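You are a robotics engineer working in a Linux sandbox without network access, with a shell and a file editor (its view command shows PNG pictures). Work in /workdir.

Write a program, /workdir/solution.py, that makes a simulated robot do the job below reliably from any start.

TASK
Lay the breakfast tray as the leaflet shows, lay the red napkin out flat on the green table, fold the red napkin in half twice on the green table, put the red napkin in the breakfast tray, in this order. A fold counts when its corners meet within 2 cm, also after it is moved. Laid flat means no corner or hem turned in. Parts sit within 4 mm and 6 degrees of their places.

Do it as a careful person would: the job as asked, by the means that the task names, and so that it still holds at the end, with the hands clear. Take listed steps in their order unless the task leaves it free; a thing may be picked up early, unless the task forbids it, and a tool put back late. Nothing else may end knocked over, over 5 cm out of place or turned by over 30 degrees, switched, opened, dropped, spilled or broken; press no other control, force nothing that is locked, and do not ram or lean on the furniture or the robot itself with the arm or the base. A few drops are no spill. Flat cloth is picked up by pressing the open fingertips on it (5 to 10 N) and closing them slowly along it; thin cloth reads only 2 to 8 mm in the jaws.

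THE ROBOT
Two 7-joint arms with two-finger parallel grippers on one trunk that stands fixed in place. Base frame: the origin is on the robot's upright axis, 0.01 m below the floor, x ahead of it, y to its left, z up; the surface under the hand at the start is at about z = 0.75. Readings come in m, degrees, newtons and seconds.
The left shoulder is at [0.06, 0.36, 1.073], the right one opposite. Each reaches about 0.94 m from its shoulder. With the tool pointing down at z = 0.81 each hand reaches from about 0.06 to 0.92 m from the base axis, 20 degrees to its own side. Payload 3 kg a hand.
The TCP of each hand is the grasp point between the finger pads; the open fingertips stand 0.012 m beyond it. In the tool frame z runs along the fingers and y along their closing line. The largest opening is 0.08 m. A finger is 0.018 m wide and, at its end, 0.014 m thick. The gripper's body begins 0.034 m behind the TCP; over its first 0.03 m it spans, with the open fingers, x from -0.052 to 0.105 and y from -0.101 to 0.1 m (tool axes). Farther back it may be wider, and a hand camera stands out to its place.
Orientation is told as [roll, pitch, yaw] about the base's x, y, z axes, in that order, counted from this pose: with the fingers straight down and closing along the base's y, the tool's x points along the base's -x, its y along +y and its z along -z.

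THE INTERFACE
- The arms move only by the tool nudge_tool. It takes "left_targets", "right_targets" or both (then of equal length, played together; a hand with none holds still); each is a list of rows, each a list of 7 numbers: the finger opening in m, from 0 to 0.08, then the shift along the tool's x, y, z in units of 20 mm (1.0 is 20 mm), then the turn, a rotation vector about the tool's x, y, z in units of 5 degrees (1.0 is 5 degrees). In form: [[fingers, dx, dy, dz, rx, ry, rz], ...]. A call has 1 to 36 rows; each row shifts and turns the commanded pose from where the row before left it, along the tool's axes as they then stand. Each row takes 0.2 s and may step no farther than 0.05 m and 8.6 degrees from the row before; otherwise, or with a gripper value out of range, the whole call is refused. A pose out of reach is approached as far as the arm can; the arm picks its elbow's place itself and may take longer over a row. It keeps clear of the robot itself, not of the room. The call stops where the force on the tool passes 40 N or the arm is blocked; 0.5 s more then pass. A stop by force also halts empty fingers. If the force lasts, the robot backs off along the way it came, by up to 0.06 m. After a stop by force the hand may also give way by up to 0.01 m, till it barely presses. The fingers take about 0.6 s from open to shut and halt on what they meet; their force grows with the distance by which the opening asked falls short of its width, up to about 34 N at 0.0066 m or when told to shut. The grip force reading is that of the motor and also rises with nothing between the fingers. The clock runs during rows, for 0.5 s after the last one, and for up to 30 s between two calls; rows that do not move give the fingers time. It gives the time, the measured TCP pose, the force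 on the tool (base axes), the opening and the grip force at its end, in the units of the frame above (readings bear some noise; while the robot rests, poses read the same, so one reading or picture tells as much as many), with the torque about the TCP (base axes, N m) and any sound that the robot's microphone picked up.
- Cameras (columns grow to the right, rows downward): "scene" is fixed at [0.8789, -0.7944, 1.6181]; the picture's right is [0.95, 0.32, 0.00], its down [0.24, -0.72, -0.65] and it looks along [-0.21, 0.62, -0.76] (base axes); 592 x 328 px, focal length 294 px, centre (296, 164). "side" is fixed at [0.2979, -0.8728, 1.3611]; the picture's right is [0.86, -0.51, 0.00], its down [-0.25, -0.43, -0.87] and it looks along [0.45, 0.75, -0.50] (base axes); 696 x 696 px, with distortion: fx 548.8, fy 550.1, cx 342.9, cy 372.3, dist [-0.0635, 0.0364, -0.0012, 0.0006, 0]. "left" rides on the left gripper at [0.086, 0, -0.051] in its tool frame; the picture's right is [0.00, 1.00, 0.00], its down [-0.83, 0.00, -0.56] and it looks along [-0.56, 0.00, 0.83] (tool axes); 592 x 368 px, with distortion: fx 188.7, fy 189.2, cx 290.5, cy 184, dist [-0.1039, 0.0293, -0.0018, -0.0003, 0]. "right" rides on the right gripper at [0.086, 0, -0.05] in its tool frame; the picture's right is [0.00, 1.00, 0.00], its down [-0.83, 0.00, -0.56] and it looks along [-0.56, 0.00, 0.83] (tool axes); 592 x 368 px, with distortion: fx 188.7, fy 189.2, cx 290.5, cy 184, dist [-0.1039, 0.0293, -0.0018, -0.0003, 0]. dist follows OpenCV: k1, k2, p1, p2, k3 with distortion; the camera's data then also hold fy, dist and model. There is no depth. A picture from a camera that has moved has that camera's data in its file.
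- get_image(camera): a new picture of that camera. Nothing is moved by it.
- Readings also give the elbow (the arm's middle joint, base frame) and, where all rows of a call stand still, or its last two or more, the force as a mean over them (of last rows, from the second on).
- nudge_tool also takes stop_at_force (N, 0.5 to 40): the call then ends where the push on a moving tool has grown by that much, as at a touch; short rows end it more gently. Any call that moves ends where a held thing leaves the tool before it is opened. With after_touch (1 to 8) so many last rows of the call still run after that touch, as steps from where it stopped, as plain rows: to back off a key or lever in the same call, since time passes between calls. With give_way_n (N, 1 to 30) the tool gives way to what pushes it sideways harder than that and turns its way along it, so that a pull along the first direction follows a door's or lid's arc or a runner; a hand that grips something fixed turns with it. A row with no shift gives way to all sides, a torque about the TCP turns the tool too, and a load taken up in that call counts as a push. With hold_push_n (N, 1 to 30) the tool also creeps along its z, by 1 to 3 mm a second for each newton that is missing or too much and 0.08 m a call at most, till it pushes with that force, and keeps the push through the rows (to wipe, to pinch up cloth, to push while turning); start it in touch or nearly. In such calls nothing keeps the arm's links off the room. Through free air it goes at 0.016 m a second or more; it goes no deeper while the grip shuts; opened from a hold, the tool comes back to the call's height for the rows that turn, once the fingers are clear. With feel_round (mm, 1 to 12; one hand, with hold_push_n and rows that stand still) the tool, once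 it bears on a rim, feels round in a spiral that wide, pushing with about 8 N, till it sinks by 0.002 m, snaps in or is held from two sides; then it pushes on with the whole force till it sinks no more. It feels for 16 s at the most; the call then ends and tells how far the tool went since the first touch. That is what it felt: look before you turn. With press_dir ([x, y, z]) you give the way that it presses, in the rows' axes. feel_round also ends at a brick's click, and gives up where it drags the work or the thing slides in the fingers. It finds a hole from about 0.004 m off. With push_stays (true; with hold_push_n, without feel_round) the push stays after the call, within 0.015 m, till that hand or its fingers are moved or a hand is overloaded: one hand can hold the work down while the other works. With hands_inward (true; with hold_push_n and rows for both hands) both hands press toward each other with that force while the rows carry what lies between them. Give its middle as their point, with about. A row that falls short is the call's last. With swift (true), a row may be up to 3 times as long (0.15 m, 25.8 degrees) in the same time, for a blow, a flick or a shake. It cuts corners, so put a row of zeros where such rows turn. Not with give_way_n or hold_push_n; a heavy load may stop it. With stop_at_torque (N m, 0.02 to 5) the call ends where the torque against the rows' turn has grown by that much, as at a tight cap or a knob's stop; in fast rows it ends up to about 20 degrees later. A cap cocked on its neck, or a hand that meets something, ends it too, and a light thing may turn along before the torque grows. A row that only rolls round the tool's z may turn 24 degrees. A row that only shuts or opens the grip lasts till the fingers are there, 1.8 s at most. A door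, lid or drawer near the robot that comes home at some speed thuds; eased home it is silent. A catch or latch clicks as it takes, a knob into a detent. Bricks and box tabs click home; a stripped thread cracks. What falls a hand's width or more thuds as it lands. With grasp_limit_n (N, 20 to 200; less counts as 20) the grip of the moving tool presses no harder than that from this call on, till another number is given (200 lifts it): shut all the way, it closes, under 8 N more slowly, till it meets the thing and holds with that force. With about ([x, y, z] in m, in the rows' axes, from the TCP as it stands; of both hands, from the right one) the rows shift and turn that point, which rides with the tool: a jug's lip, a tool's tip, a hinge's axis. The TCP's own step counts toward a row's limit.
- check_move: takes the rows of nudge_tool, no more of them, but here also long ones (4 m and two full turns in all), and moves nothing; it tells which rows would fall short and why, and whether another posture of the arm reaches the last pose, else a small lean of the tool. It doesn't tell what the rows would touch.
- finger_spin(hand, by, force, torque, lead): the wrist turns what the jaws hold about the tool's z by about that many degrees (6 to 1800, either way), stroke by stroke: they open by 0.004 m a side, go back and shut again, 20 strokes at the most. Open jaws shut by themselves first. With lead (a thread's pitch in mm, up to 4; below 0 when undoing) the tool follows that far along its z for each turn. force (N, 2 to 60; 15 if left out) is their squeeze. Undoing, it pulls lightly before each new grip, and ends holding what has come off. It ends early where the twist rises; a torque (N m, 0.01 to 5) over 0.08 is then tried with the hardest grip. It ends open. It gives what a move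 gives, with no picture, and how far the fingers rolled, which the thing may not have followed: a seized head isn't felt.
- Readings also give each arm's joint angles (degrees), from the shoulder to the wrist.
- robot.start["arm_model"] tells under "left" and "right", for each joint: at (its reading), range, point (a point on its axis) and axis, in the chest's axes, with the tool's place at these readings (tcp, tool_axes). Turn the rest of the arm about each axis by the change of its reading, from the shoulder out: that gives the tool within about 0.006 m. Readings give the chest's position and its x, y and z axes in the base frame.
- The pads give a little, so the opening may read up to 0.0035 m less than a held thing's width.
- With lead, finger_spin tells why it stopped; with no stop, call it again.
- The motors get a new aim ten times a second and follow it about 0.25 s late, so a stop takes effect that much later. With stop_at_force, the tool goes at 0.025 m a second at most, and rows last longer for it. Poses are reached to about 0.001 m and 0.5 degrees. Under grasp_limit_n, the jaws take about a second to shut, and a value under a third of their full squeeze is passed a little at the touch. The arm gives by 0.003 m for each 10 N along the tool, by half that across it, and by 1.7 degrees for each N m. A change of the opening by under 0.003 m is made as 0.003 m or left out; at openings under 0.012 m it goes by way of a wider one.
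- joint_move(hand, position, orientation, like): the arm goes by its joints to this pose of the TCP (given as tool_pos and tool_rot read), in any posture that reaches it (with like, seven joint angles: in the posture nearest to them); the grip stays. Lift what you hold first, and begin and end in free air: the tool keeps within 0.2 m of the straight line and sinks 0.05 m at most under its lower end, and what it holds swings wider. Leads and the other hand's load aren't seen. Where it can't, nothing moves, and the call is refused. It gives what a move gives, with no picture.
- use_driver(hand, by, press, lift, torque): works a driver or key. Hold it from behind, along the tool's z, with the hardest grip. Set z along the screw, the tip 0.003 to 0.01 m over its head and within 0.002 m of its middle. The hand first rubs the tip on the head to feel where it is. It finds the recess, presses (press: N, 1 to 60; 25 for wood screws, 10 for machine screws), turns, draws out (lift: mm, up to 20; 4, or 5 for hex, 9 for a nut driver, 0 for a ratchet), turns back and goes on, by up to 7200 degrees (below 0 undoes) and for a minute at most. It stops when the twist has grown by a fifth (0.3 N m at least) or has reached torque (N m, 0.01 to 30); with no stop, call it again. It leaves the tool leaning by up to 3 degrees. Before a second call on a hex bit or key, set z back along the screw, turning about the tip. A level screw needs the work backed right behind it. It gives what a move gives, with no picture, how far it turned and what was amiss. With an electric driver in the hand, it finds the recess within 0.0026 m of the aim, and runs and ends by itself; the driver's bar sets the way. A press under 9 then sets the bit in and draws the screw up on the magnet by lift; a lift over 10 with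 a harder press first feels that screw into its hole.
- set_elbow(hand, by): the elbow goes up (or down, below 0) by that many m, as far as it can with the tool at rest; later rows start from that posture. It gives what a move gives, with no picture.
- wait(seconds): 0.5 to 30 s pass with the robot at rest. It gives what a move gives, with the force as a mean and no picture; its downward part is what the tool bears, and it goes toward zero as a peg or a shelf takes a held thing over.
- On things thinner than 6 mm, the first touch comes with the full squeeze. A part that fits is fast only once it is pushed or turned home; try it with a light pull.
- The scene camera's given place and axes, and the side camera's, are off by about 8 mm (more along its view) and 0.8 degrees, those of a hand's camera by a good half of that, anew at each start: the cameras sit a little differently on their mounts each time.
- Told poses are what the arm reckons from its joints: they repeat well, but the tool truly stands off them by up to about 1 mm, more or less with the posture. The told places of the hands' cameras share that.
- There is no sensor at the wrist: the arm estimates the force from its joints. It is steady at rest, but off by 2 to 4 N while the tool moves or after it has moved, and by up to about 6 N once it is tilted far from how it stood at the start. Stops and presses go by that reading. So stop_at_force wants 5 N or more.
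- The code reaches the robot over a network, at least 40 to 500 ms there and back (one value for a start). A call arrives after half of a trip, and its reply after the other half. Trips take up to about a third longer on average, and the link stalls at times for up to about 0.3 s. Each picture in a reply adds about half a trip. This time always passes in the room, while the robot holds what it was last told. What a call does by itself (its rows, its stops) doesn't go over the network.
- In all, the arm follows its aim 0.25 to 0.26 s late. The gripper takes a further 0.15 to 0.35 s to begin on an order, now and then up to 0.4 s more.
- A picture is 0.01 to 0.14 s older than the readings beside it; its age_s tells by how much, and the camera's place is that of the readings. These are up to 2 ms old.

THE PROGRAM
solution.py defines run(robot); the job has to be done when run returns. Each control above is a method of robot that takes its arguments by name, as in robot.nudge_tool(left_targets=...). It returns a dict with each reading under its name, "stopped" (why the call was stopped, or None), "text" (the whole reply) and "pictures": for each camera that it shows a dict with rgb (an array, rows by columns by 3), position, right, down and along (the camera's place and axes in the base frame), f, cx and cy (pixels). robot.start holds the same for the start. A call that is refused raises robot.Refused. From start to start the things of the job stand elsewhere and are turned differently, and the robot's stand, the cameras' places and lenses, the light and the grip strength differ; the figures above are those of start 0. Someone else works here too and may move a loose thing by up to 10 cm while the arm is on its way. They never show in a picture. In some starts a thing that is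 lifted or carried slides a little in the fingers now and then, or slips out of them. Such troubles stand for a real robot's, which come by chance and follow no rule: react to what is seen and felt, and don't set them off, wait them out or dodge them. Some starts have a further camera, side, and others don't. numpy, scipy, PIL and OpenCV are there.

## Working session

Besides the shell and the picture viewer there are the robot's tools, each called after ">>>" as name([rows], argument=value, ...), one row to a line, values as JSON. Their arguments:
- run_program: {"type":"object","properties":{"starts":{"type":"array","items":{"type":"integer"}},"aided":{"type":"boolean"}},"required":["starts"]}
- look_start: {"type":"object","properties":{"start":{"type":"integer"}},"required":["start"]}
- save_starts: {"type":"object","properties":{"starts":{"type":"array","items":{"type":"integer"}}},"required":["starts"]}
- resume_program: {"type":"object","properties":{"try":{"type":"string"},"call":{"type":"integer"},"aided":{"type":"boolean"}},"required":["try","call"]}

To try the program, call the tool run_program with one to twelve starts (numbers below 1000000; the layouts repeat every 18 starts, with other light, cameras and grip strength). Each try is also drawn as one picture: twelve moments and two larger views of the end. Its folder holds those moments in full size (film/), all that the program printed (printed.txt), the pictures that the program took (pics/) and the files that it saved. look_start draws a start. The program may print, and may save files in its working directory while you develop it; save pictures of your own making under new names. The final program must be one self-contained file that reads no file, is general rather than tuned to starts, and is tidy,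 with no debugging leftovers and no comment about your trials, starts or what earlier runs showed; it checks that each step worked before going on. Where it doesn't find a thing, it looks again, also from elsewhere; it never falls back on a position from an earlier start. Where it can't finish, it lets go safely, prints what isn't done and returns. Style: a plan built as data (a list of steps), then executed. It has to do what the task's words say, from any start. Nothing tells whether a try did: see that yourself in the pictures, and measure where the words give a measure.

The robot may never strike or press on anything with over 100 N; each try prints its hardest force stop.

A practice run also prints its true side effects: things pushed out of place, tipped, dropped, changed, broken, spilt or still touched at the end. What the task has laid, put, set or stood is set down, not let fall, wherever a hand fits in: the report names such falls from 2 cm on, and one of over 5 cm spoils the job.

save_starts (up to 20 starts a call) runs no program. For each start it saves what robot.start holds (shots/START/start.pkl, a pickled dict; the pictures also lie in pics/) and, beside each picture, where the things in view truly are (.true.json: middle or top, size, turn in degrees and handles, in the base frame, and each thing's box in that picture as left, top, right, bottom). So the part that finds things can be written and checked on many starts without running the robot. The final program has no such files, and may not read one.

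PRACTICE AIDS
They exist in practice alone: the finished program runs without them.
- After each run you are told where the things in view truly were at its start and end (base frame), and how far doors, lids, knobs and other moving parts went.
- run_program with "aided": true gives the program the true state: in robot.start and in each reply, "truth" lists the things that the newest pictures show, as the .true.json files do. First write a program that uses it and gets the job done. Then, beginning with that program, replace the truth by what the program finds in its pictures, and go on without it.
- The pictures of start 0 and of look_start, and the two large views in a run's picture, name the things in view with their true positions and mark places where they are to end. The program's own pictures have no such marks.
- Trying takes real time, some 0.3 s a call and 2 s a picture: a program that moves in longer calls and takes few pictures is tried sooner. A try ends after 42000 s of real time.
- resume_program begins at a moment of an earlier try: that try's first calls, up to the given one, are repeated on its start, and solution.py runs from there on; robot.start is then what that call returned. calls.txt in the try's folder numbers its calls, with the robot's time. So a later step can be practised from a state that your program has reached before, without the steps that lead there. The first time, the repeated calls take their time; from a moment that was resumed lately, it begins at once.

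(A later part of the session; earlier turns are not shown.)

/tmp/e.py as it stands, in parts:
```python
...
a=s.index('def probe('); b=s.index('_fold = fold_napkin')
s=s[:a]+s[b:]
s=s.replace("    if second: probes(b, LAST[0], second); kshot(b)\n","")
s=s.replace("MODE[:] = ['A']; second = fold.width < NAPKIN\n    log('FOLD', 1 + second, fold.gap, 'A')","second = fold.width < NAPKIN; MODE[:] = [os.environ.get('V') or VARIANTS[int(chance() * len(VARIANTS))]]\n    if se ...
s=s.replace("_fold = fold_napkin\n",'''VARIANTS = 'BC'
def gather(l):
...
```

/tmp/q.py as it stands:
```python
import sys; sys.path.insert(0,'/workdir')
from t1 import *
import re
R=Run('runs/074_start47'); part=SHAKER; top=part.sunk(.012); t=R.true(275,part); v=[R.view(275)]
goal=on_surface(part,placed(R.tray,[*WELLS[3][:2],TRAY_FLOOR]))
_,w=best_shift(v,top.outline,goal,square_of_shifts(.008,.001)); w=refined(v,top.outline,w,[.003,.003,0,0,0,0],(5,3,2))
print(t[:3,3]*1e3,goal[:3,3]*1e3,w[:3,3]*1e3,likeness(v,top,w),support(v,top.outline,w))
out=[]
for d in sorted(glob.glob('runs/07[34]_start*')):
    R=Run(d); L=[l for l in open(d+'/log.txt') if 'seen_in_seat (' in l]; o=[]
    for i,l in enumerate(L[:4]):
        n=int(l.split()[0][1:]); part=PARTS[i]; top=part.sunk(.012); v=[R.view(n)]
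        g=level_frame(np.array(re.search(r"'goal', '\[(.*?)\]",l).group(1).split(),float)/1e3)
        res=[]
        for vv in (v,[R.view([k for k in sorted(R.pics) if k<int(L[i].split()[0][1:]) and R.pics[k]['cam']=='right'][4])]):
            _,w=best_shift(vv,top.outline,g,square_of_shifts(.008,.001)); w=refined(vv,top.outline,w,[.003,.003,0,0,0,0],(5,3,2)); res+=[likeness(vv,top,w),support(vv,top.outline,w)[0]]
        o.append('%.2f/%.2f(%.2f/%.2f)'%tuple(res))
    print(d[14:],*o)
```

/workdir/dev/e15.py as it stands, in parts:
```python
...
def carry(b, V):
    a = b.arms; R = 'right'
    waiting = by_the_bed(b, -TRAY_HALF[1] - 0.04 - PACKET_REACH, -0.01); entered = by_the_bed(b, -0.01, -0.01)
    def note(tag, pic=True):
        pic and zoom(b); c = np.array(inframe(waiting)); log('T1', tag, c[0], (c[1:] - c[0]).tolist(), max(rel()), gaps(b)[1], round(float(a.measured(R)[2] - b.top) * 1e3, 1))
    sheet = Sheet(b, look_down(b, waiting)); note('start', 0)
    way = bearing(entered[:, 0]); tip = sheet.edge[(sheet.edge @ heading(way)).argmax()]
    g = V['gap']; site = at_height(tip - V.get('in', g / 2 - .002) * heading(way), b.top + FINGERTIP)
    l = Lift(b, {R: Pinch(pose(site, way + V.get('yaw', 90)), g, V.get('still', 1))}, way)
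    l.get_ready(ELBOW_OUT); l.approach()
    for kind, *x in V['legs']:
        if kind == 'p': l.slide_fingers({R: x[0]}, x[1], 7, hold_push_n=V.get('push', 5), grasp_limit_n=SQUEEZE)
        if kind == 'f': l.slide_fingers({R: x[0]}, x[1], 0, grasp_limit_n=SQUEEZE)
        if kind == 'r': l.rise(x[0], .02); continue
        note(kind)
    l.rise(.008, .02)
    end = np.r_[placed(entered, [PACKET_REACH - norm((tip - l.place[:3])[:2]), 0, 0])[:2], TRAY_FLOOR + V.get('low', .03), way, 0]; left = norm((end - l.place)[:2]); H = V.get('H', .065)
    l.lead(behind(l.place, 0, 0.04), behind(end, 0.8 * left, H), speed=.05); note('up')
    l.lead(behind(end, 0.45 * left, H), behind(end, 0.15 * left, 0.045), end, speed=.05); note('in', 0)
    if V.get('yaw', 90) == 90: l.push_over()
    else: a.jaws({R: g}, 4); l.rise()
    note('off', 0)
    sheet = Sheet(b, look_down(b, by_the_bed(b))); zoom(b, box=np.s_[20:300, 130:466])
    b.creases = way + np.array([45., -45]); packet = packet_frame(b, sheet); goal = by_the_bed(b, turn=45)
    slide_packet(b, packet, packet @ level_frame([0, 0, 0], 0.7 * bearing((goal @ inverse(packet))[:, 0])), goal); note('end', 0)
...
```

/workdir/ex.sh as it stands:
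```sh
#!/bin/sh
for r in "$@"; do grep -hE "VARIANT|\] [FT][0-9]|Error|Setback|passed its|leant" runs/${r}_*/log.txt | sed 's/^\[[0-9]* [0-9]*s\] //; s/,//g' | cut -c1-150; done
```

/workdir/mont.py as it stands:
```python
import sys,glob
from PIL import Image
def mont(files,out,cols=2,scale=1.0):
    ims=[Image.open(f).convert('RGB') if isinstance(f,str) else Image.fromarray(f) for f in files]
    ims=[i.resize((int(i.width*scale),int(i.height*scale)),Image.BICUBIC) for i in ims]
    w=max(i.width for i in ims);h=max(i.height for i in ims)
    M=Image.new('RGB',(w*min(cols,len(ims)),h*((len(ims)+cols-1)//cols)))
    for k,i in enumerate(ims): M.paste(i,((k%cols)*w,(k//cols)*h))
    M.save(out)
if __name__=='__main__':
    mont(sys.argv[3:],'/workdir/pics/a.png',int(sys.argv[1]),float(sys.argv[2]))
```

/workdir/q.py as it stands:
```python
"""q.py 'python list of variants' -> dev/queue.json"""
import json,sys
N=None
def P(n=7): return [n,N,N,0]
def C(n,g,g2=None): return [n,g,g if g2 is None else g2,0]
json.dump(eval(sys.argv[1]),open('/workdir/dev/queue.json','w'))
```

```bash
cd /workdir && cat dev/r5.py dev/e14.py; sed -n '395,425p' runs/110_start57/calls.txt | cut -c1-170; grep -n "" runs/110_start57/log.txt | tail -50 | cut -c1-170
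```

```text
import random, resource
chance = random.SystemRandom().random
def zoom(b, cam):
    im = np.array(b.robot.get_image(camera=cam)['pictures'][cam]['rgb'], np.float32)[130:320, 176:404]
    im = 255 * np.clip(im / np.percentile(im, 99), 0, 1) ** .7
    cv2.imwrite(f'shot_{Spy.me.n:04d}.png', cv2.resize(im, (360, 300), interpolation=cv2.INTER_CUBIC).clip(0, 255).astype(np.uint8)[..., ::-1])
MODE = []
_take3 = Lift.take
def _take4(l, *a, **k):
    if MODE: log('F0', inlift(l))
    _take3(l, *a, **k)
Lift.take = _take4
_close = Lift.close
def _close2(l, push):
    _close(l, push)
    if MODE: log('F1', inlift(l), gaps(l.bench))
Lift.close = _close2
_jaws = Arms.jaws
def _jaws2(a, *x, **k):
    if k.get('grasp_limit_n') == 200: log('STALL', gaps(BENCH[-1]))
    _jaws(a, *x, **k)
Arms.jaws = _jaws2
VARIANTS = 'BC'
def gather(l):
    b, a = l.bench, l.arms; to = lambda g: dict.fromkeys(HANDS, g); O = [h for h in HANDS if l.pinches[h].reads[0] > .002][0]
    l.slide_fingers(to(.022), 8, 7, hold_push_n=PINCH_PUSH, grasp_limit_n=SQUEEZE); zoom(b, O); log('FS', O, inlift(l), gaps(b))
    l.rise(.017, .02)
    if MODE[0] == 'C':
        a.jaws(to(.0035), 4); log('FL', gaps(b))
        if max(gaps(b)) < 8: l.rise(-.011, .02); log('FD', gaps(b), [round(float(a.measured(h)[2] - b.top) * 1e3, 1) for h in HANDS], [float(a.force(h)[2]) for h in HANDS])
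    a.jaws(to(0.0), 4); zoom(b, O); log('F1', inlift(l), gaps(b))
_lead = Lift.lead
def _lead2(l, *p, **k):
    _lead(l, *p, **k)
    if MODE and p[-1][2] == FOLDING_HEIGHT: log('FH', inlift(l), gaps(l.bench))
Lift.lead = _lead2
_fold = fold_napkin
def fold_napkin(b, fold):
    second = fold.width < NAPKIN; MODE[:] = [os.environ.get('V') or VARIANTS[int(chance() * len(VARIANTS))]]
    if second: fold = fold._replace(closing=gather)
    log('FOLD', 1 + second, len(b.tried), MODE[0])
    try: _fold(b, fold)
    finally: log('FOLDED', rel()); MODE[:] = []
_check = check_fold
def check_fold(b, fold):
    second = fold.width < NAPKIN; ok = False
    try: _check(b, fold); ok = True
    except Undone:
        if second and max(rel()) <= 20: ok = 'kept'
        else: raise
    finally:
        q = LAST[0].quadrangle(b.creases[0]); log('CHECK', 1 + second, ok, (q.sides * 1e3).round().astype(int), round(q.stray * 1e3), (q.bluntness * 1e3).round().astype(int), rel())
trace('turn_on_table', lambda r, b, s, t: ('TWIST', r, round(t)))
LAST = []
_look = look_at_napkin
def look_at_napkin(b): LAST[:] = [_look(b)]; return LAST[0]
_put = put_napkin_in_tray
def put_napkin_in_tray(b):
    _put(b); log('CYCLE', rel()); log('RSS', resource.getrusage(0).ru_maxrss // 1000); raise Undone('again')
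trace('slide_packet', lambda r, b, p, *g: (inframe(g[-1]), rel()))
trace('draw_over_rim', lambda r, b, s, g: (inframe(g), rel()))
trace('pull_taut', lambda r, b, e, l: (r, round(1e3 * l), rel()))
trace('hang_by_one_corner', before=lambda b, s: '')
trace('spread_napkin', lambda r, b: ('FLAT', nap(b)))
_hang = hang_by_two_corners
def hang_by_two_corners(b, l, lane, drape, taut):
    calm = taut and chance() > .35
    log('HANG2', 'calm' if calm else 'taut' if taut else 'slack', round(lane[3])); _hang(b, l, lane, drape, calm)
LIMIT = 2200
time_limit(LIMIT); retrace()
_fh = free_hands
def free_hands(b):
    _fh(b)
    if Spy.me.t > LIMIT + 50 or os.path.exists('/workdir/dev/STOP'): raise TimeUp
run = spied(run)

def resume_strip(b):
    D = pickle.load(open(f'/workdir/runs/{SRC}/data.pkl', 'rb'))
    for h in HANDS: b.arms.mount[h].error = D['mount'][h][1]
    b.table, b.table_half, b.tray = D['table'], D['half'], D['tray']
    b.arms.follow({h: [b.aloft(h, b.arms.aim[h], .3)] for h in HANDS}, .2)
    b.map_table(b.look_from_above()); c = np.array(Spy.me.truth['red napkin']['centre']); b.napkin = at_height(c, b.top)
    b.parts = {p: true_frame(p) for p in PARTS}; b.laid = set(PARTS)
    b.creases = np.r_[bearing(c - own().mean(axis=0)), 0]
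SRC = '092_start57'; VARIANTS = 'C'
PLAN[:] = [Step('resume', resume_strip, (), 1)] + PLAN[[s.name for s in PLAN].index('fold the napkin in half again'):] + [PLAN[7]]
def free_hands(b): raise TimeUp
395 732.6 s nudge_tool
396 732.7 s get_image
397 735.7 s nudge_tool
398 737.7 s joint_move
399 741.0 s nudge_tool
400 743.1 s nudge_tool
401 744.9 s nudge_tool
402 749.9 s nudge_tool
403 751.4 s nudge_tool
404 754.2 s nudge_tool
405 754.3 s get_image
406 756.8 s nudge_tool
407 758.6 s joint_move
408 761.6 s nudge_tool
409 763.6 s nudge_tool
410 768.1 s nudge_tool
411 769.1 s nudge_tool
412 776.3 s nudge_tool
413 778.4 s nudge_tool
414 779.8 s nudge_tool
415 781.2 s nudge_tool
416 784.0 s nudge_tool
417 784.2 s get_image
418 786.2 s nudge_tool
419 788.2 s nudge_tool
420 790.4 s nudge_tool
421 792.2 s nudge_tool
422 794.4 s nudge_tool
423 795.8 s nudge_tool
424 798.7 s nudge_tool
425 798.8 s get_image
1:[7 640s] FOLD 2 0 C
2:[10 645s] sheet [374 186 376 186] 2 ([[115, 266, 2], [-213, 113, 2], [-220, 98, 1], [119, 264, 1]], 0.52, 11)
3:[14 649s] sheet [375 188 375 188] 3 ([[115, 266, 2], [-213, 113, 2], [-220, 98, 1], [119, 264, 1]], 0.52, 11)
4:[15 649s] F0 [[184, -94, 2], [-177, -84, 2], [-190, -94, 1], [187, -97, 1]]
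5:[19 665s] FS right [[157, -94, 2], [-149, -87, 2], [-161, -97, 1], [161, -96, 1]] [20.1, 21.4]
6:[21 674s] FL [2.8, 4.0]
7:[22 676s] FD [2.8, 4.0] [22.5, 19.3] [15.5, 5.7]
8:[24 678s] F1 [[147, -95, 2], [-139, -91, 2], [-147, -100, 1], [151, -96, 1]] [2.8, 3.4]
9:[24 678s] PINCH l gap 0.08 2.8 [-128, 338] yaw -61 lean 0 sw 15
10:[24 678s] PINCH r gap 0.08 3.4 [-56, 196] yaw 119 lean 0 sw 17
11:[25 680s] FH [[11, -99, 45], [-12, -93, 52], [-12, -101, 42], [9, -99, 43]] [2.8, 3.4]
12:[28 692s] lay ([-107, 159], 3, 'run130', [3.1, 4.0], [[-140, -97, 1], [-137, -90, 4], [-149, -92, 2], [-147, -96, 2]])
13:[31 698s] push_over [[-137, -99, 1], [-135, -91, 4], [-147, -93, 2], [-145, -98, 2]]
14:[31 698s] FOLDED [9, 11, 8, 13, 13, 5]
15:[34 701s] sheet [188 189 193 184] 1 ([[-245, 60, 1], [-242, 68, 4], [-254, 66, 2], [-253, 61, 2]], 0.27, 13)
16:[34 701s] CHECK 2 kept [188 189 193 184] 1 [4 4 4 7] [9, 11, 8, 13, 13, 5]
17:[37 703s] sheet [187 190 193 184] 1 ([[-245, 60, 1], [-242, 68, 4], [-254, 66, 2], [-253, 61, 2]], 0.27, 13)
18:[37 703s] packet_frame ('PACKET', [9, 11, 8, 13, 13, 5])
19:[43 722s] slide_packet ([[-129, -6, 1], [-120, -2, 4], [-130, 4, 2], [-133, -1, 2]], [11, 10, 6, 12, 13, 5])
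20:[46 726s] sheet [184 191 188 186] 1 ([[-332, 114, 1], [-323, 118, 4], [-334, 124, 2], [-336, 119, 2]], 0.27, 13)
21:[46 726s] CHECK 2 True [184 191 188 186] 1 [1 5 4 6] [11, 10, 6, 12, 13, 5]
22:[49 728s] sheet [184 192 188 186] 1 ([[-332, 114, 1], [-323, 118, 4], [-334, 124, 2], [-336, 119, 2]], 0.27, 13)
23:[49 728s] packet_frame ('PACKET', [11, 10, 6, 12, 13, 5])
24:[58 751s] slide_packet ([[-128, -6, 1], [-119, 0, 4], [-131, 5, 2], [-132, 0, 2]], [11, 11, 7, 13, 13, 5])
25:[60 754s] sheet [191 193 189 189] 2 ([[-203, 99, 1], [-197, 90, 4], [-192, 102, 2], [-196, 103, 2]], 0.28, 13)
26:[66 769s] PINCH r gap 0.055 3.4 [-196, -134] yaw 3 lean 0 sw 17
27:[70 781s] push_over [[-192, -44, 29], [-171, -29, 21], [-189, -25, 29], [-195, -39, 31]]
28:[70 781s] draw_over_rim ([[-117, -44, 29], [-96, -29, 21], [-114, -25, 29], [-120, -39, 31]], [27, 19, 6, 20, 29, 16])
29:[72 784s] sheet [211 207 190 189] 9 ([[-240, -196, 29], [-225, -217, 21], [-221, -199, 29], [-236, -193, 31]], 0.27, 36)
30:[72 784s] packet_frame ('PACKET', [27, 19, 6, 20, 29, 16])
31:[78 796s] slide_packet ([[-131, -7, 7], [-105, 3, 10], [-125, 10, 9], [-135, -3, 8]], [29, 18, 6, 21, 31, 16])
32:[80 799s] sheet [208 198 187 191] 9 ([[-289, -244, 7], [-263, -254, 10], [-273, -236, 9], [-289, -238, 8]], 0.27, 26)
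33:[80 799s] packet_frame ('PACKET', [29, 18, 6, 21, 31, 16])
34:[80 799s] CYCLE [29, 18, 6, 21, 31, 16]
35:[80 799s] RSS 238
36:[80 799s] PRINT put the napkin in the tray: again
37:[80 799s] END real 401
```

>>> resume_program(try="110_start57", call=404, aided=true)

```text
start 57: the program ran to its end; ended at 802 s after 29 calls; force stops 0; side effects: none; picture: runs/111_start57/film.png
truly, at the start (base frame, m): blue juice glass middle [0.822, 0.163, 0.784], turned -35.0 degrees; white egg cup middle [0.513, 0.113, 0.769], turned -177.0 degrees; small honey jar middle [0.625, 0.07, 0.766], turned 128.0 degrees; salt shaker middle [0.408, 0.079, 0.775], turned 156.0 degrees; white egg middle [0.696, 0.129, 0.763], turned -167.0 degrees; red napkin middle [0.656, -0.207, 0.765], its own corners [[0.631, -0.09, 0.763], [0.567, -0.216, 0.746], [0.634, -0.255, 0.767], [0.748, -0.198, 0.743]], 26% lying open; green table top [0.705, -0.159, 0.743], turned -87.0 degrees; breakfast tray top [0.537, -0.492, 0.749], turned -87.0 degrees; egg rest middle [0.435, 0.239, 0.75], turned -87.0 degrees; breakfast tray middle [0.571, -0.49, 0.752], turned -87.0 degrees
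truly, at the end (base frame, m): blue juice glass middle [0.681, -0.408, 0.79], turned -33.0 degrees; white egg cup middle [0.686, -0.467, 0.775], turned 65.0 degrees; small honey jar middle [0.69, -0.524, 0.772], turned 176.0 degrees; salt shaker middle [0.696, -0.576, 0.781], turned -158.0 degrees; white egg middle [0.686, -0.467, 0.813], turned 155.0 degrees; red napkin middle [0.534, -0.489, 0.751], its own corners [[0.438, -0.409, 0.749], [0.452, -0.413, 0.752], [0.446, -0.402, 0.751], [0.438, -0.403, 0.75]], 26% lying open; green table top [0.705, -0.159, 0.743], turned -87.0 degrees; breakfast tray top [0.534, -0.5, 0.749], turned -85.0 degrees; breakfast tray middle [0.567, -0.498, 0.752], turned -85.0 degrees; breakfast tray leaflet middle [0.896, -0.401, 0.875], turned -89.0 degrees; egg rest middle [0.435, 0.239, 0.75], turned -87.0 degrees
```

>>> resume_program(try="110_start57", call=404, aided=true)

```text
start 57: the program ran to its end; ended at 807 s after 31 calls; force stops 0; side effects: none; picture: runs/112_start57/film.png
truly, at the start (base frame, m): blue juice glass middle [0.822, 0.163, 0.784], turned -35.0 degrees; white egg cup middle [0.513, 0.113, 0.769], turned -177.0 degrees; small honey jar middle [0.625, 0.07, 0.766], turned 128.0 degrees; salt shaker middle [0.408, 0.079, 0.775], turned 156.0 degrees; white egg middle [0.696, 0.129, 0.763], turned -167.0 degrees; red napkin middle [0.656, -0.207, 0.765], its own corners [[0.631, -0.09, 0.763], [0.567, -0.216, 0.746], [0.634, -0.255, 0.767], [0.748, -0.198, 0.743]], 26% lying open; green table top [0.705, -0.159, 0.743], turned -87.0 degrees; breakfast tray top [0.537, -0.492, 0.749], turned -87.0 degrees; egg rest middle [0.435, 0.239, 0.75], turned -87.0 degrees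; breakfast tray middle [0.571, -0.49, 0.752], turned -87.0 degrees
truly, at the end (base frame, m): blue juice glass middle [0.687, -0.406, 0.79], turned -35.0 degrees; white egg cup middle [0.691, -0.464, 0.775], turned 63.0 degrees; small honey jar middle [0.692, -0.522, 0.772], turned 174.0 degrees; salt shaker middle [0.696, -0.574, 0.781], turned -160.0 degrees; white egg middle [0.691, -0.464, 0.813], turned 153.0 degrees; red napkin middle [0.532, -0.49, 0.753], its own corners [[0.445, -0.399, 0.749], [0.456, -0.405, 0.752], [0.452, -0.393, 0.751], [0.447, -0.393, 0.75]], 25% lying open; green table top [0.705, -0.159, 0.743], turned -87.0 degrees; breakfast tray top [0.537, -0.492, 0.749], turned -87.0 degrees; breakfast tray middle [0.571, -0.49, 0.752], turned -87.0 degrees; breakfast tray leaflet middle [0.896, -0.401, 0.875], turned -89.0 degrees; egg rest middle [0.435, 0.239, 0.75], turned -87.0 degrees
```

```bash
cd /workdir && ./ex.sh 111 112; cat sv.py; python3 sv.py 4 1 111 112
```

```text
VARIANT {'gap': 0.055 'legs': [['p' 0.025 6] ['p' 0 6]]}
T1 start [-128   -7    1] [[9 6 3] [-2 11 1] [-4 6 1]] 13 79.7 199.5
T1 p [-125   -7    1] [[8 5 3] [-2 10 1] [-5 5 1]] 13 23.6 15.2
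T1 p [-120  -10    1] [[6 4 3] [-4 9 1] [-5 5 1]] 11 3.1 15.2
T1 up [-54 -28   1] [[6 5 3] [-4 9 1] [-5 5 1]] 12 3.1 64.1
T1 in [160 -45  28] [[10 8 -2] [0 10 2] [-4 5 2]] 15 3.1 35.0
T1 off [170 -54  29] [[11 9 -2] [0 11 2] [-4 4 3]] 16 30.4 89.9
T1 end [207 -85   7] [[4 14 3] [-7 8 2] [-6 0 1]] 17 79.7 80.1
VARIANT {'gap': 0.075 'in': 0.027 'yaw': 180 'still': 0 'low': 0.022 'legs': [['p' 0.075 1] ['r' 0.002] ['f' 0.03 6] ['f' 0 6]]}
T1 start [-128   -7    1] [[9 6 3] [-2 11 1] [-4 6 1]] 13 79.7 199.6
T1 p [-128   -7    1] [[9 6 3] [-2 11 1] [-4 6 1]] 13 74.4 12.8
T1 f [-128   -5    1] [[8 6 3] [-2 11 1] [-5 6 1]] 13 29.8 12.9
T1 f [-123   -2    1] [[10 3 3] [-1 9 1] [-3 6 1]] 13 2.5 13.1
T1 up [-48  -3   1] [[9 4 3] [-1 9 1] [-3 6 1]] 12 2.5 65.5
T1 in [159  -4  29] [[11 4 -3] [-1 9 1] [-3 6 1]] 15 2.5 29.2
T1 off [159  -4  29] [[11 4 -3] [-1 8 1] [-2 6 1]] 14 74.7 89.3
T1 end [197 -77   7] [[7 10 3] [-6 7 2] [-6 2 1]] 15 79.7 79.3
import sys,glob,re,numpy as np
from PIL import Image
from mont import mont
# sv.py cols scale RUN... : shots and tops in order, a new row after each top
cols=int(sys.argv[1]); ims=[]
for r in sys.argv[3:]:
    fs=sorted(glob.glob(f'runs/{r}*/shot_*.png')+glob.glob(f'runs/{r}*/top_*.png'),key=lambda f:f[-8:])
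    while fs and 'top_' in fs[0]: fs.pop(0)
    for f,g in zip(fs,fs[1:]+['']):
        if 'top_' in f and 'top_' in g: continue
        a=np.array(Image.open(f))
        ims.append(a[10:310,40:400] if 'top_' in f else a)
        if 'top_' in f: ims+=[np.zeros((300,360,3),np.uint8)]*(-len(ims)%cols)
mont(ims,'pics/a.png',cols,float(sys.argv[2]))
```

View /workdir/pics/a.png

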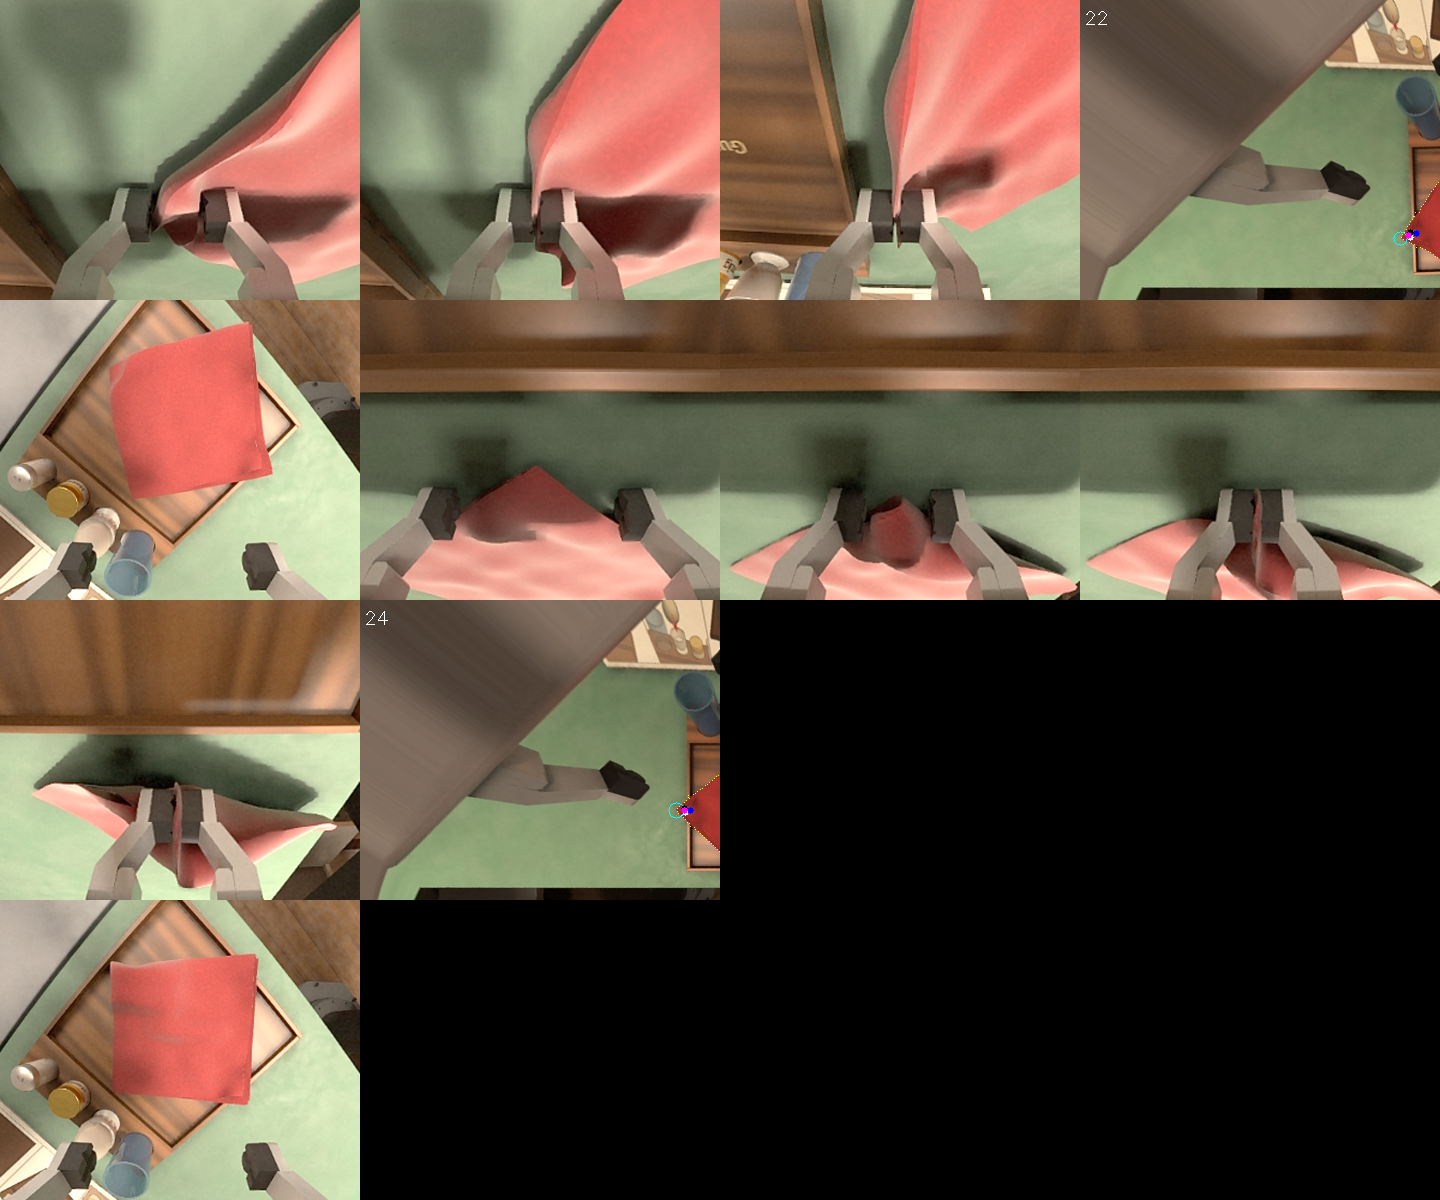

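```bash
cd /workdir
sed -i "s/site = at_height(tip - V.get('in', g \/ 2 - .002) \* heading(way), b.top + FINGERTIP)/site = at_height(tip - V.get('in', g \/ 2 - .002) * heading(way) + V.get('lat', 0) * heading(way + 90), b.top + FINGERTIP)/" dev/e15.py && grep -c "'lat'" dev/e15.py && ./build.sh dev/debug.py dev/cd.py dev/e15.py && python3 q.py "[{'gap':.08,'in':i,'lat':la,'yaw':180,'still':0,'low':.022,'legs':[['p',.08,1],['r',r],['f',0,12]]} for i,la,r in [(.032,.005,.002),(.022,-.005,.002),(.027,0,.0035)]]"; cat src/50_arms.py
```

```text
1
# ---------------------------------------------------------------- moving the arms

ROW_TIME, MAX_ROWS = 0.2, 36
SIDE = {"left": 1.0, "right": -1.0}
MIRROR = {hand: np.diag([1, side, 1, 1]) for hand, side in SIDE.items()}
MIDDLE_YAW = {"left": -60.0, "right": 60.0}
WRIST_BEHIND_TCP, WRIST_OFFSET, WRIST_REACH = 0.207, 0.088, (0.235, 0.705)
# A posture is the range in which the elbow stands outward of the line to the hand, and joint angles like it.
ELBOW_UP, ELBOW_OUT = ((-0.03, 0.06), [5, 10, 5, 105, 0, 70]), ((0.08, 0.25), [-55, 35, 85, 105, -35, 80])
SQUEEZE = 21


def other(hand):
    return HANDS[1 - HANDS.index(hand)]


class Arms:
    """Moves the tools through poses given in the base frame, and takes the hands' pictures."""

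    def __init__(self, robot):
        self.robot = robot
        self.state = robot.wait(seconds=0.5)
        self.aim = {hand: self.measured(hand) for hand in HANDS}
        self.gap = {hand: self.opening(hand) for hand in HANDS}
        self.mount = {}
        for hand in HANDS:
            picture = robot.get_image(camera=hand)["pictures"][hand]
            self.mount[hand] = Mount(inverse(tool_frame(self.aim[hand])) @ camera_frame(picture))
        chest = frame(np.array(self.state["chest axes"]).T, self.state["chest position"])
        self.shoulder = {"left": placed(chest, [0.06, 0.36, 0]), "right": placed(chest, [0.06, -0.36, 0])}

    def measured(self, hand):
        return self.unwound(hand, np.r_[self.state[hand + "_tool_pos"], self.state[hand + "_tool_rot"]])

    def opening(self, hand):
        return float(np.clip(self.state[hand + "_finger_gap"], 0, OPEN))

    def shut(self, hand):
        """Shut the fingers gently; gives the width of what is between them."""
        self.jaws({hand: 0.0}, grasp_limit_n=SQUEEZE)
        return self.opening(hand)

    def force(self, hand):
        return np.array(self.state[hand + "_force"], float)

    @staticmethod
    def unwound(hand, p):
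        """The pose with its yaw counted the way round that this wrist can turn."""
        return np.r_[p[:5], wrapped(p[5], MIDDLE_YAW[hand])]

    def outward(self, hand, p):
        """The level line from the shoulder to this point or pose."""
        return at_height(p[:3] - self.shoulder[hand], 0)

    def ease(self, hand, p):
        """About how far the pose lies within the arm's range; below zero it is out of reach."""
        tool = tool_frame(p)
        pointing = tool[:3, 2]
        flange = tool[:3, 3] - WRIST_BEHIND_TCP * pointing - self.shoulder[hand]
        outward = unit(flange - (flange @ pointing) * pointing)
        stretch = norm(flange - WRIST_OFFSET * outward)
        twist = np.degrees(np.arctan2(tool[:3, 1] @ outward, -tool[:3, 0] @ outward))
        twist = abs(wrapped(twist + 45 * np.sign(MIDDLE_YAW[hand])))
        forearm = np.degrees(np.arccos(np.clip((stretch ** 2 + 0.0476) / (0.786 * stretch), -1, 1)))
        bend = angle_between(flange - WRIST_OFFSET * outward, pointing) - forearm - 12
        return min(stretch - WRIST_REACH[0], WRIST_REACH[1] - stretch, (145 - twist) / 500, (bend + 22) / 500)

    def wrist_frame(self, hand, p):
        flange = placed(tool_frame(p), [0, 0, -WRIST_BEHIND_TCP])
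        return level_frame(flange, bearing(flange - self.shoulder[hand])) @ MIRROR[hand]

    def gap_between(self, poses):
        """About how far the hands and the forearms stay apart in these poses."""
        hands = [placed(tool_frame(p), HAND_BODY) for p in poses.values()]
        forearms = [placed(self.wrist_frame(hand, p), FOREARM)[:, :2] for hand, p in poses.items()]
        return min(cdist(*hands).min(), cdist(*forearms).min() - 2 * FOREARM_RADIUS)

    def elbow_outward(self, hand):
        outward = SIDE[hand] * heading(bearing(self.outward(hand, self.aim[hand])) + 90)
        return (self.state[hand + "_elbow"] - self.shoulder[hand]) @ outward

    def set_elbow(self, hand, posture):
        """Undo the drift of the elbow, so that the forearms keep apart; the tool ends where it is."""
        (least, most), joints = posture
        if not least < self.elbow_outward(hand) < most:
            self.swing(hand, self.aim[hand], joints)

    def swing(self, hand, p, joints):
        """Go to the pose by the joints, into a posture like this one, if the robot can."""
        with suppress(self.robot.Refused):
            self.state = self.robot.joint_move(hand=hand, position=p[:3].tolist(), orientation=p[3:].tolist(),
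                                               like=joints + [self.state[hand + "_joint angles"][6]])
            self.aim[hand] = self.measured(hand)

    def raise_elbows(self):
        """With the tools at rest, raise an elbow that has sunk toward the other arm."""
        for hand in HANDS:
            if self.elbow_outward(hand) < -0.08:
                with suppress(self.robot.Refused):
                    self.state = self.robot.set_elbow(hand=hand, by=0.2)
                    self.aim[hand] = self.measured(hand)

    def steps(self, paths, speed):
        """For each hand, its aim and then one pose a row along its path; the hands keep time."""
        stops = {hand: [self.aim[hand]] + [self.unwound(hand, p) for p in path] for hand, path in paths.items()}
        legs = np.array([np.diff(way, axis=0) for way in stops.values()])
        rows = np.maximum(norm(legs[..., :3]) / (speed * ROW_TIME), abs(legs[..., 3:]).sum(-1) / 8.4)
        counts = np.maximum(np.ceil(rows.max(axis=0) - 1e-6), 1).astype(int)
        return {hand: np.vstack([way[0]] + [np.linspace(a, b, n + 1)[1:] for a, b, n in zip(way, way[1:], counts)])
                for hand, way in stops.items()}

    def rows(self, hand, poses):
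        frames = [tool_frame(p) for p in poses]
        changes = [inverse(a) @ b for a, b in zip(frames, frames[1:])]
        return [np.r_[self.gap[hand], change[:3, 3] / 0.02,
                      Rotation.from_matrix(change[:3, :3]).as_rotvec(degrees=True) / 5].tolist()
                for change in changes]

    def can_follow(self, paths):
        targets = {}
        for hand, poses in self.steps(paths, 0.24).items():
            some = np.unique(np.linspace(0, len(poses) - 1, MAX_ROWS).round().astype(int))
            targets[hand + "_targets"] = self.rows(hand, poses[some])
        return "would fall short" not in self.robot.check_move(**targets)["text"]

    def follow(self, paths, speed, **options):
        """Play the paths; gives why the robot stopped on the way, or None. A small shortfall is made good."""
        steps = self.steps(paths, speed)
        for first in range(0, len(next(iter(steps.values()))) - 1, MAX_ROWS):
            chunk = {hand: poses[first:first + MAX_ROWS + 1] for hand, poses in steps.items()}
            short = self.play(chunk, options)
            if short and not self.state["stopped"] and all(norm((self.aim[hand] - poses[-1])[:3]) < 0.06
                                                           for hand, poses in chunk.items()):
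                short = self.play(self.steps({hand: poses[-1:] for hand, poses in chunk.items()}, 0.05), options)
            if self.state["stopped"] or short:
                return self.state["stopped"] or "the arm fell short"
        return None

    def play(self, steps, options):
        """Make one call of these steps; tells whether an arm fell short."""
        self.state = self.robot.nudge_tool(
            **{hand + "_targets": self.rows(hand, poses) for hand, poses in steps.items()}, **options)
        arrived = [self.take_aim(hand, poses) for hand, poses in steps.items()]
        return not all(arrived) and "out of reach" in self.state["text"]

    def take_aim(self, hand, poses):
        """Keep track of the commanded pose after a call; tells whether the tool got to the last pose."""
        now = self.measured(hand)
        miss = now - poses[-1]
        close = norm(miss[:3]) < 0.003 and norm(miss[3:]) < 1.5 and not self.state["stopped"]
        self.aim[hand] = poses[-1] + (0.15 if close else 1.0) * miss
        return norm(miss[:3]) < 0.012 and norm(miss[3:]) < 5

    def move(self, paths, speed=0.24, **options):
        stopped = self.follow(paths, speed, **options)
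        if stopped:
            raise Blocked(stopped)

    def go(self, hand, *poses, speed=0.24):
        self.move({hand: poses}, speed)

    def touch(self, hand, goal, force=6, speed=0.012):
        """Move toward the goal till the tool meets something; tells whether it did."""
        return self.follow({hand: [goal]}, speed, stop_at_force=force) is not None

    def jaws(self, gaps, rows=1, pause=0, slides=None, **options):
        """After a pause of rows, bring the fingers of these hands to these openings over so many rows,
        while the hands slide that far along their closing lines."""
        targets = {}
        for hand, gap in gaps.items():
            table = np.zeros((pause + rows, 7))
            table[:, 0] = np.r_[[self.gap[hand]] * pause, np.linspace(self.opening(hand), gap, rows + 1)[1:]]
            table[pause:, 2] = slides[hand] / rows / 0.02 if slides else 0
            targets[hand + "_targets"] = table.tolist()
        self.state = self.robot.nudge_tool(**targets, **options)
        self.gap.update(gaps)
        self.aim.update({hand: self.measured(hand) for hand in slides or ()})

    def rest(self, seconds):
        self.state = self.robot.wait(seconds=seconds)

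    def look(self, hand):
        return View(self.robot.get_image(camera=hand)["pictures"][hand], self.mount[hand], self.opening(hand))
```

>>> resume_program(try="110_start57", call=404, aided=true)

```text
start 57: the program ran to its end; ended at 802 s after 29 calls; force stops 0; side effects: none; picture: runs/113_start57/film.png
truly, at the start (base frame, m): blue juice glass middle [0.822, 0.163, 0.784], turned -35.0 degrees; white egg cup middle [0.513, 0.113, 0.769], turned -177.0 degrees; small honey jar middle [0.625, 0.07, 0.766], turned 128.0 degrees; salt shaker middle [0.408, 0.079, 0.775], turned 156.0 degrees; white egg middle [0.696, 0.129, 0.763], turned -167.0 degrees; red napkin middle [0.656, -0.207, 0.765], its own corners [[0.631, -0.09, 0.763], [0.567, -0.216, 0.746], [0.634, -0.255, 0.767], [0.748, -0.198, 0.743]], 26% lying open; green table top [0.705, -0.159, 0.743], turned -87.0 degrees; breakfast tray top [0.537, -0.492, 0.749], turned -87.0 degrees; egg rest middle [0.435, 0.239, 0.75], turned -87.0 degrees; breakfast tray middle [0.571, -0.49, 0.752], turned -87.0 degrees
truly, at the end (base frame, m): blue juice glass middle [0.687, -0.407, 0.79], turned -35.0 degrees; white egg cup middle [0.69, -0.465, 0.775], turned 64.0 degrees; small honey jar middle [0.693, -0.523, 0.772], turned 174.0 degrees; salt shaker middle [0.697, -0.575, 0.781], turned -159.0 degrees; white egg middle [0.69, -0.465, 0.813], turned 153.0 degrees; red napkin middle [0.534, -0.497, 0.753], its own corners [[0.439, -0.407, 0.749], [0.468, -0.419, 0.752], [0.451, -0.401, 0.751], [0.441, -0.403, 0.75]], 26% lying open; green table top [0.705, -0.159, 0.743], turned -87.0 degrees; breakfast tray top [0.537, -0.494, 0.749], turned -87.0 degrees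; breakfast tray middle [0.571, -0.492, 0.752], turned -87.0 degrees; breakfast tray leaflet middle [0.896, -0.401, 0.875], turned -89.0 degrees; egg rest middle [0.435, 0.239, 0.75], turned -87.0 degrees
```

>>> resume_program(try="110_start57", call=404, aided=true)

```text
start 57: the program ran to its end; ended at 803 s after 29 calls; force stops 0; side effects: none; picture: runs/114_start57/film.png
truly, at the start (base frame, m): blue juice glass middle [0.822, 0.163, 0.784], turned -35.0 degrees; white egg cup middle [0.513, 0.113, 0.769], turned -177.0 degrees; small honey jar middle [0.625, 0.07, 0.766], turned 128.0 degrees; salt shaker middle [0.408, 0.079, 0.775], turned 156.0 degrees; white egg middle [0.696, 0.129, 0.763], turned -167.0 degrees; red napkin middle [0.656, -0.207, 0.765], its own corners [[0.631, -0.09, 0.763], [0.567, -0.216, 0.746], [0.634, -0.255, 0.767], [0.748, -0.198, 0.743]], 26% lying open; green table top [0.705, -0.159, 0.743], turned -87.0 degrees; breakfast tray top [0.537, -0.492, 0.749], turned -87.0 degrees; egg rest middle [0.435, 0.239, 0.75], turned -87.0 degrees; breakfast tray middle [0.571, -0.49, 0.752], turned -87.0 degrees
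truly, at the end (base frame, m): blue juice glass middle [0.687, -0.406, 0.79], turned -35.0 degrees; white egg cup middle [0.691, -0.464, 0.775], turned 63.0 degrees; small honey jar middle [0.692, -0.522, 0.772], turned 174.0 degrees; salt shaker middle [0.696, -0.574, 0.781], turned -160.0 degrees; white egg middle [0.691, -0.464, 0.813], turned 153.0 degrees; red napkin middle [0.534, -0.49, 0.752], its own corners [[0.44, -0.406, 0.749], [0.452, -0.412, 0.752], [0.447, -0.4, 0.75], [0.441, -0.402, 0.75]], 25% lying open; green table top [0.705, -0.159, 0.743], turned -87.0 degrees; breakfast tray top [0.537, -0.492, 0.749], turned -87.0 degrees; breakfast tray middle [0.571, -0.49, 0.752], turned -87.0 degrees; breakfast tray leaflet middle [0.896, -0.401, 0.875], turned -89.0 degrees; egg rest middle [0.435, 0.239, 0.75], turned -87.0 degrees
```

>>> resume_program(try="110_start57", call=404, aided=true)

```text
start 57: the program ran to its end; ended at 802 s after 29 calls; force stops 0; side effects: none; picture: runs/115_start57/film.png
truly, at the start (base frame, m): blue juice glass middle [0.822, 0.163, 0.784], turned -35.0 degrees; white egg cup middle [0.513, 0.113, 0.769], turned -177.0 degrees; small honey jar middle [0.625, 0.07, 0.766], turned 128.0 degrees; salt shaker middle [0.408, 0.079, 0.775], turned 156.0 degrees; white egg middle [0.696, 0.129, 0.763], turned -167.0 degrees; red napkin middle [0.656, -0.207, 0.765], its own corners [[0.631, -0.09, 0.763], [0.567, -0.216, 0.746], [0.634, -0.255, 0.767], [0.748, -0.198, 0.743]], 26% lying open; green table top [0.705, -0.159, 0.743], turned -87.0 degrees; breakfast tray top [0.537, -0.492, 0.749], turned -87.0 degrees; egg rest middle [0.435, 0.239, 0.75], turned -87.0 degrees;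 breakfast tray middle [0.571, -0.49, 0.752], turned -87.0 degrees
truly, at the end (base frame, m): blue juice glass middle [0.687, -0.406, 0.79], turned -35.0 degrees; white egg cup middle [0.691, -0.464, 0.775], turned 63.0 degrees; small honey jar middle [0.692, -0.522, 0.772], turned 174.0 degrees; salt shaker middle [0.696, -0.574, 0.781], turned -160.0 degrees; white egg middle [0.691, -0.464, 0.813], turned 153.0 degrees; red napkin middle [0.533, -0.492, 0.752], its own corners [[0.443, -0.405, 0.749], [0.454, -0.41, 0.752], [0.449, -0.398, 0.75], [0.444, -0.399, 0.75]], 26% lying open; green table top [0.705, -0.159, 0.743], turned -87.0 degrees; breakfast tray top [0.537, -0.492, 0.749], turned -87.0 degrees; breakfast tray middle [0.571, -0.49, 0.752], turned -87.0 degrees; breakfast tray leaflet middle [0.896, -0.401, 0.875], turned -89.0 degrees; egg rest middle [0.435, 0.239, 0.75], turned -87.0 degrees
```

```bash
cd /workdir && ./ex.sh 113 114 115; python3 - <<'E'
import glob,numpy as np
from PIL import Image
from mont import mont
ims=[np.array(Image.open(f)) for r in ('113','114','115') for f in sorted(glob.glob(f'runs/{r}*/shot_*.png'))]
mont(ims,'pics/a.png',4,.8)
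E
```

```text
VARIANT {'gap': 0.08 'in': 0.032 'lat': 0.005 'yaw': 180 'still': 0 'low': 0.022 'legs': [['p' 0.08 1] ['r' 0.002] ['f' 0 12]]}
T1 start [-128   -7    1] [[9 6 3] [-2 11 1] [-4 6 1]] 13 79.7 199.6
T1 p [-128   -7    1] [[9 6 3] [-2 11 1] [-5 6 1]] 14 79.7 14.7
T1 f [-118  -10    1] [[21 13 3] [-1 11 2] [-4 5 1]] 26 2.8 15.9
T1 up [-52   4   1] [[21 12 3] [0 12 2] [-4 6 1]] 26 2.8 65.0
T1 in [162  15  29] [[25 12 -11] [5 13 -1] [-1 4 1]] 30 2.8 27.7
T1 off [162  15  29] [[25 12 -11] [5 12 -1] [-1 4 1]] 30 79.7 88.3
T1 end [205 -84   7] [[13 29 3] [-6 12 2] [-4 2 1]] 32 79.7 79.4
VARIANT {'gap': 0.08 'in': 0.022 'lat': -0.005 'yaw': 180 'still': 0 'low': 0.022 'legs': [['p' 0.08 1] ['r' 0.002] ['f' 0 12]]}
T1 start [-128   -7    1] [[9 6 3] [-2 11 1] [-4 6 1]] 13 79.7 199.6
T1 p [-128   -7    1] [[9 6 3] [-2 11 1] [-4 6 1]] 13 79.7 13.0
T1 f [-121   -2    1] [[10 4 3] [-1 10 1] [-3 6 1]] 13 2.5 13.5
T1 up [-46 -13   1] [[8 6 3] [-3 10 1] [-4 5 1]] 12 2.5 65.3
T1 in [161  -2  28] [[11 5 -3] [0 9 1] [-2 4 2]] 14 2.5 28.6
T1 off [161  -3  28] [[11 6 -3] [0 10 1] [-2 5 2]] 14 80.0 89.2
T1 end [204 -83   7] [[6 12 3] [-6 7 1] [-4 1 1]] 15 80.0 80.1
VARIANT {'gap': 0.08 'in': 0.027 'lat': 0 'yaw': 180 'still': 0 'low': 0.022 'legs': [['p' 0.08 1] ['r' 0.0035] ['f' 0 12]]}
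T1 start [-128   -7    1] [[9 6 3] [-2 11 1] [-4 6 1]] 13 79.7 199.6
T1 p [-128   -7    1] [[9 6 3] [-2 11 1] [-4 6 1]] 13 79.4 12.9
T1 f [-122   -3    1] [[9 5 3] [-1 10 1] [-3 5 1]] 12 2.5 14.2
T1 up [-48  -5   1] [[10 6 3] [-1 10 1] [-3 5 1]] 13 2.5 64.9
T1 in [164  16  27] [[10 6 -3] [0 11 1] [-2 6 2]] 13 2.5 28.7
T1 off [165  16  28] [[10 6 -3] [-1 10 1] [-3 6 1]] 14 79.7 87.7
T1 end [203 -80   7] [[6 11 3] [-7 7 1] [-6 2 1]] 15 79.7 79.3
```

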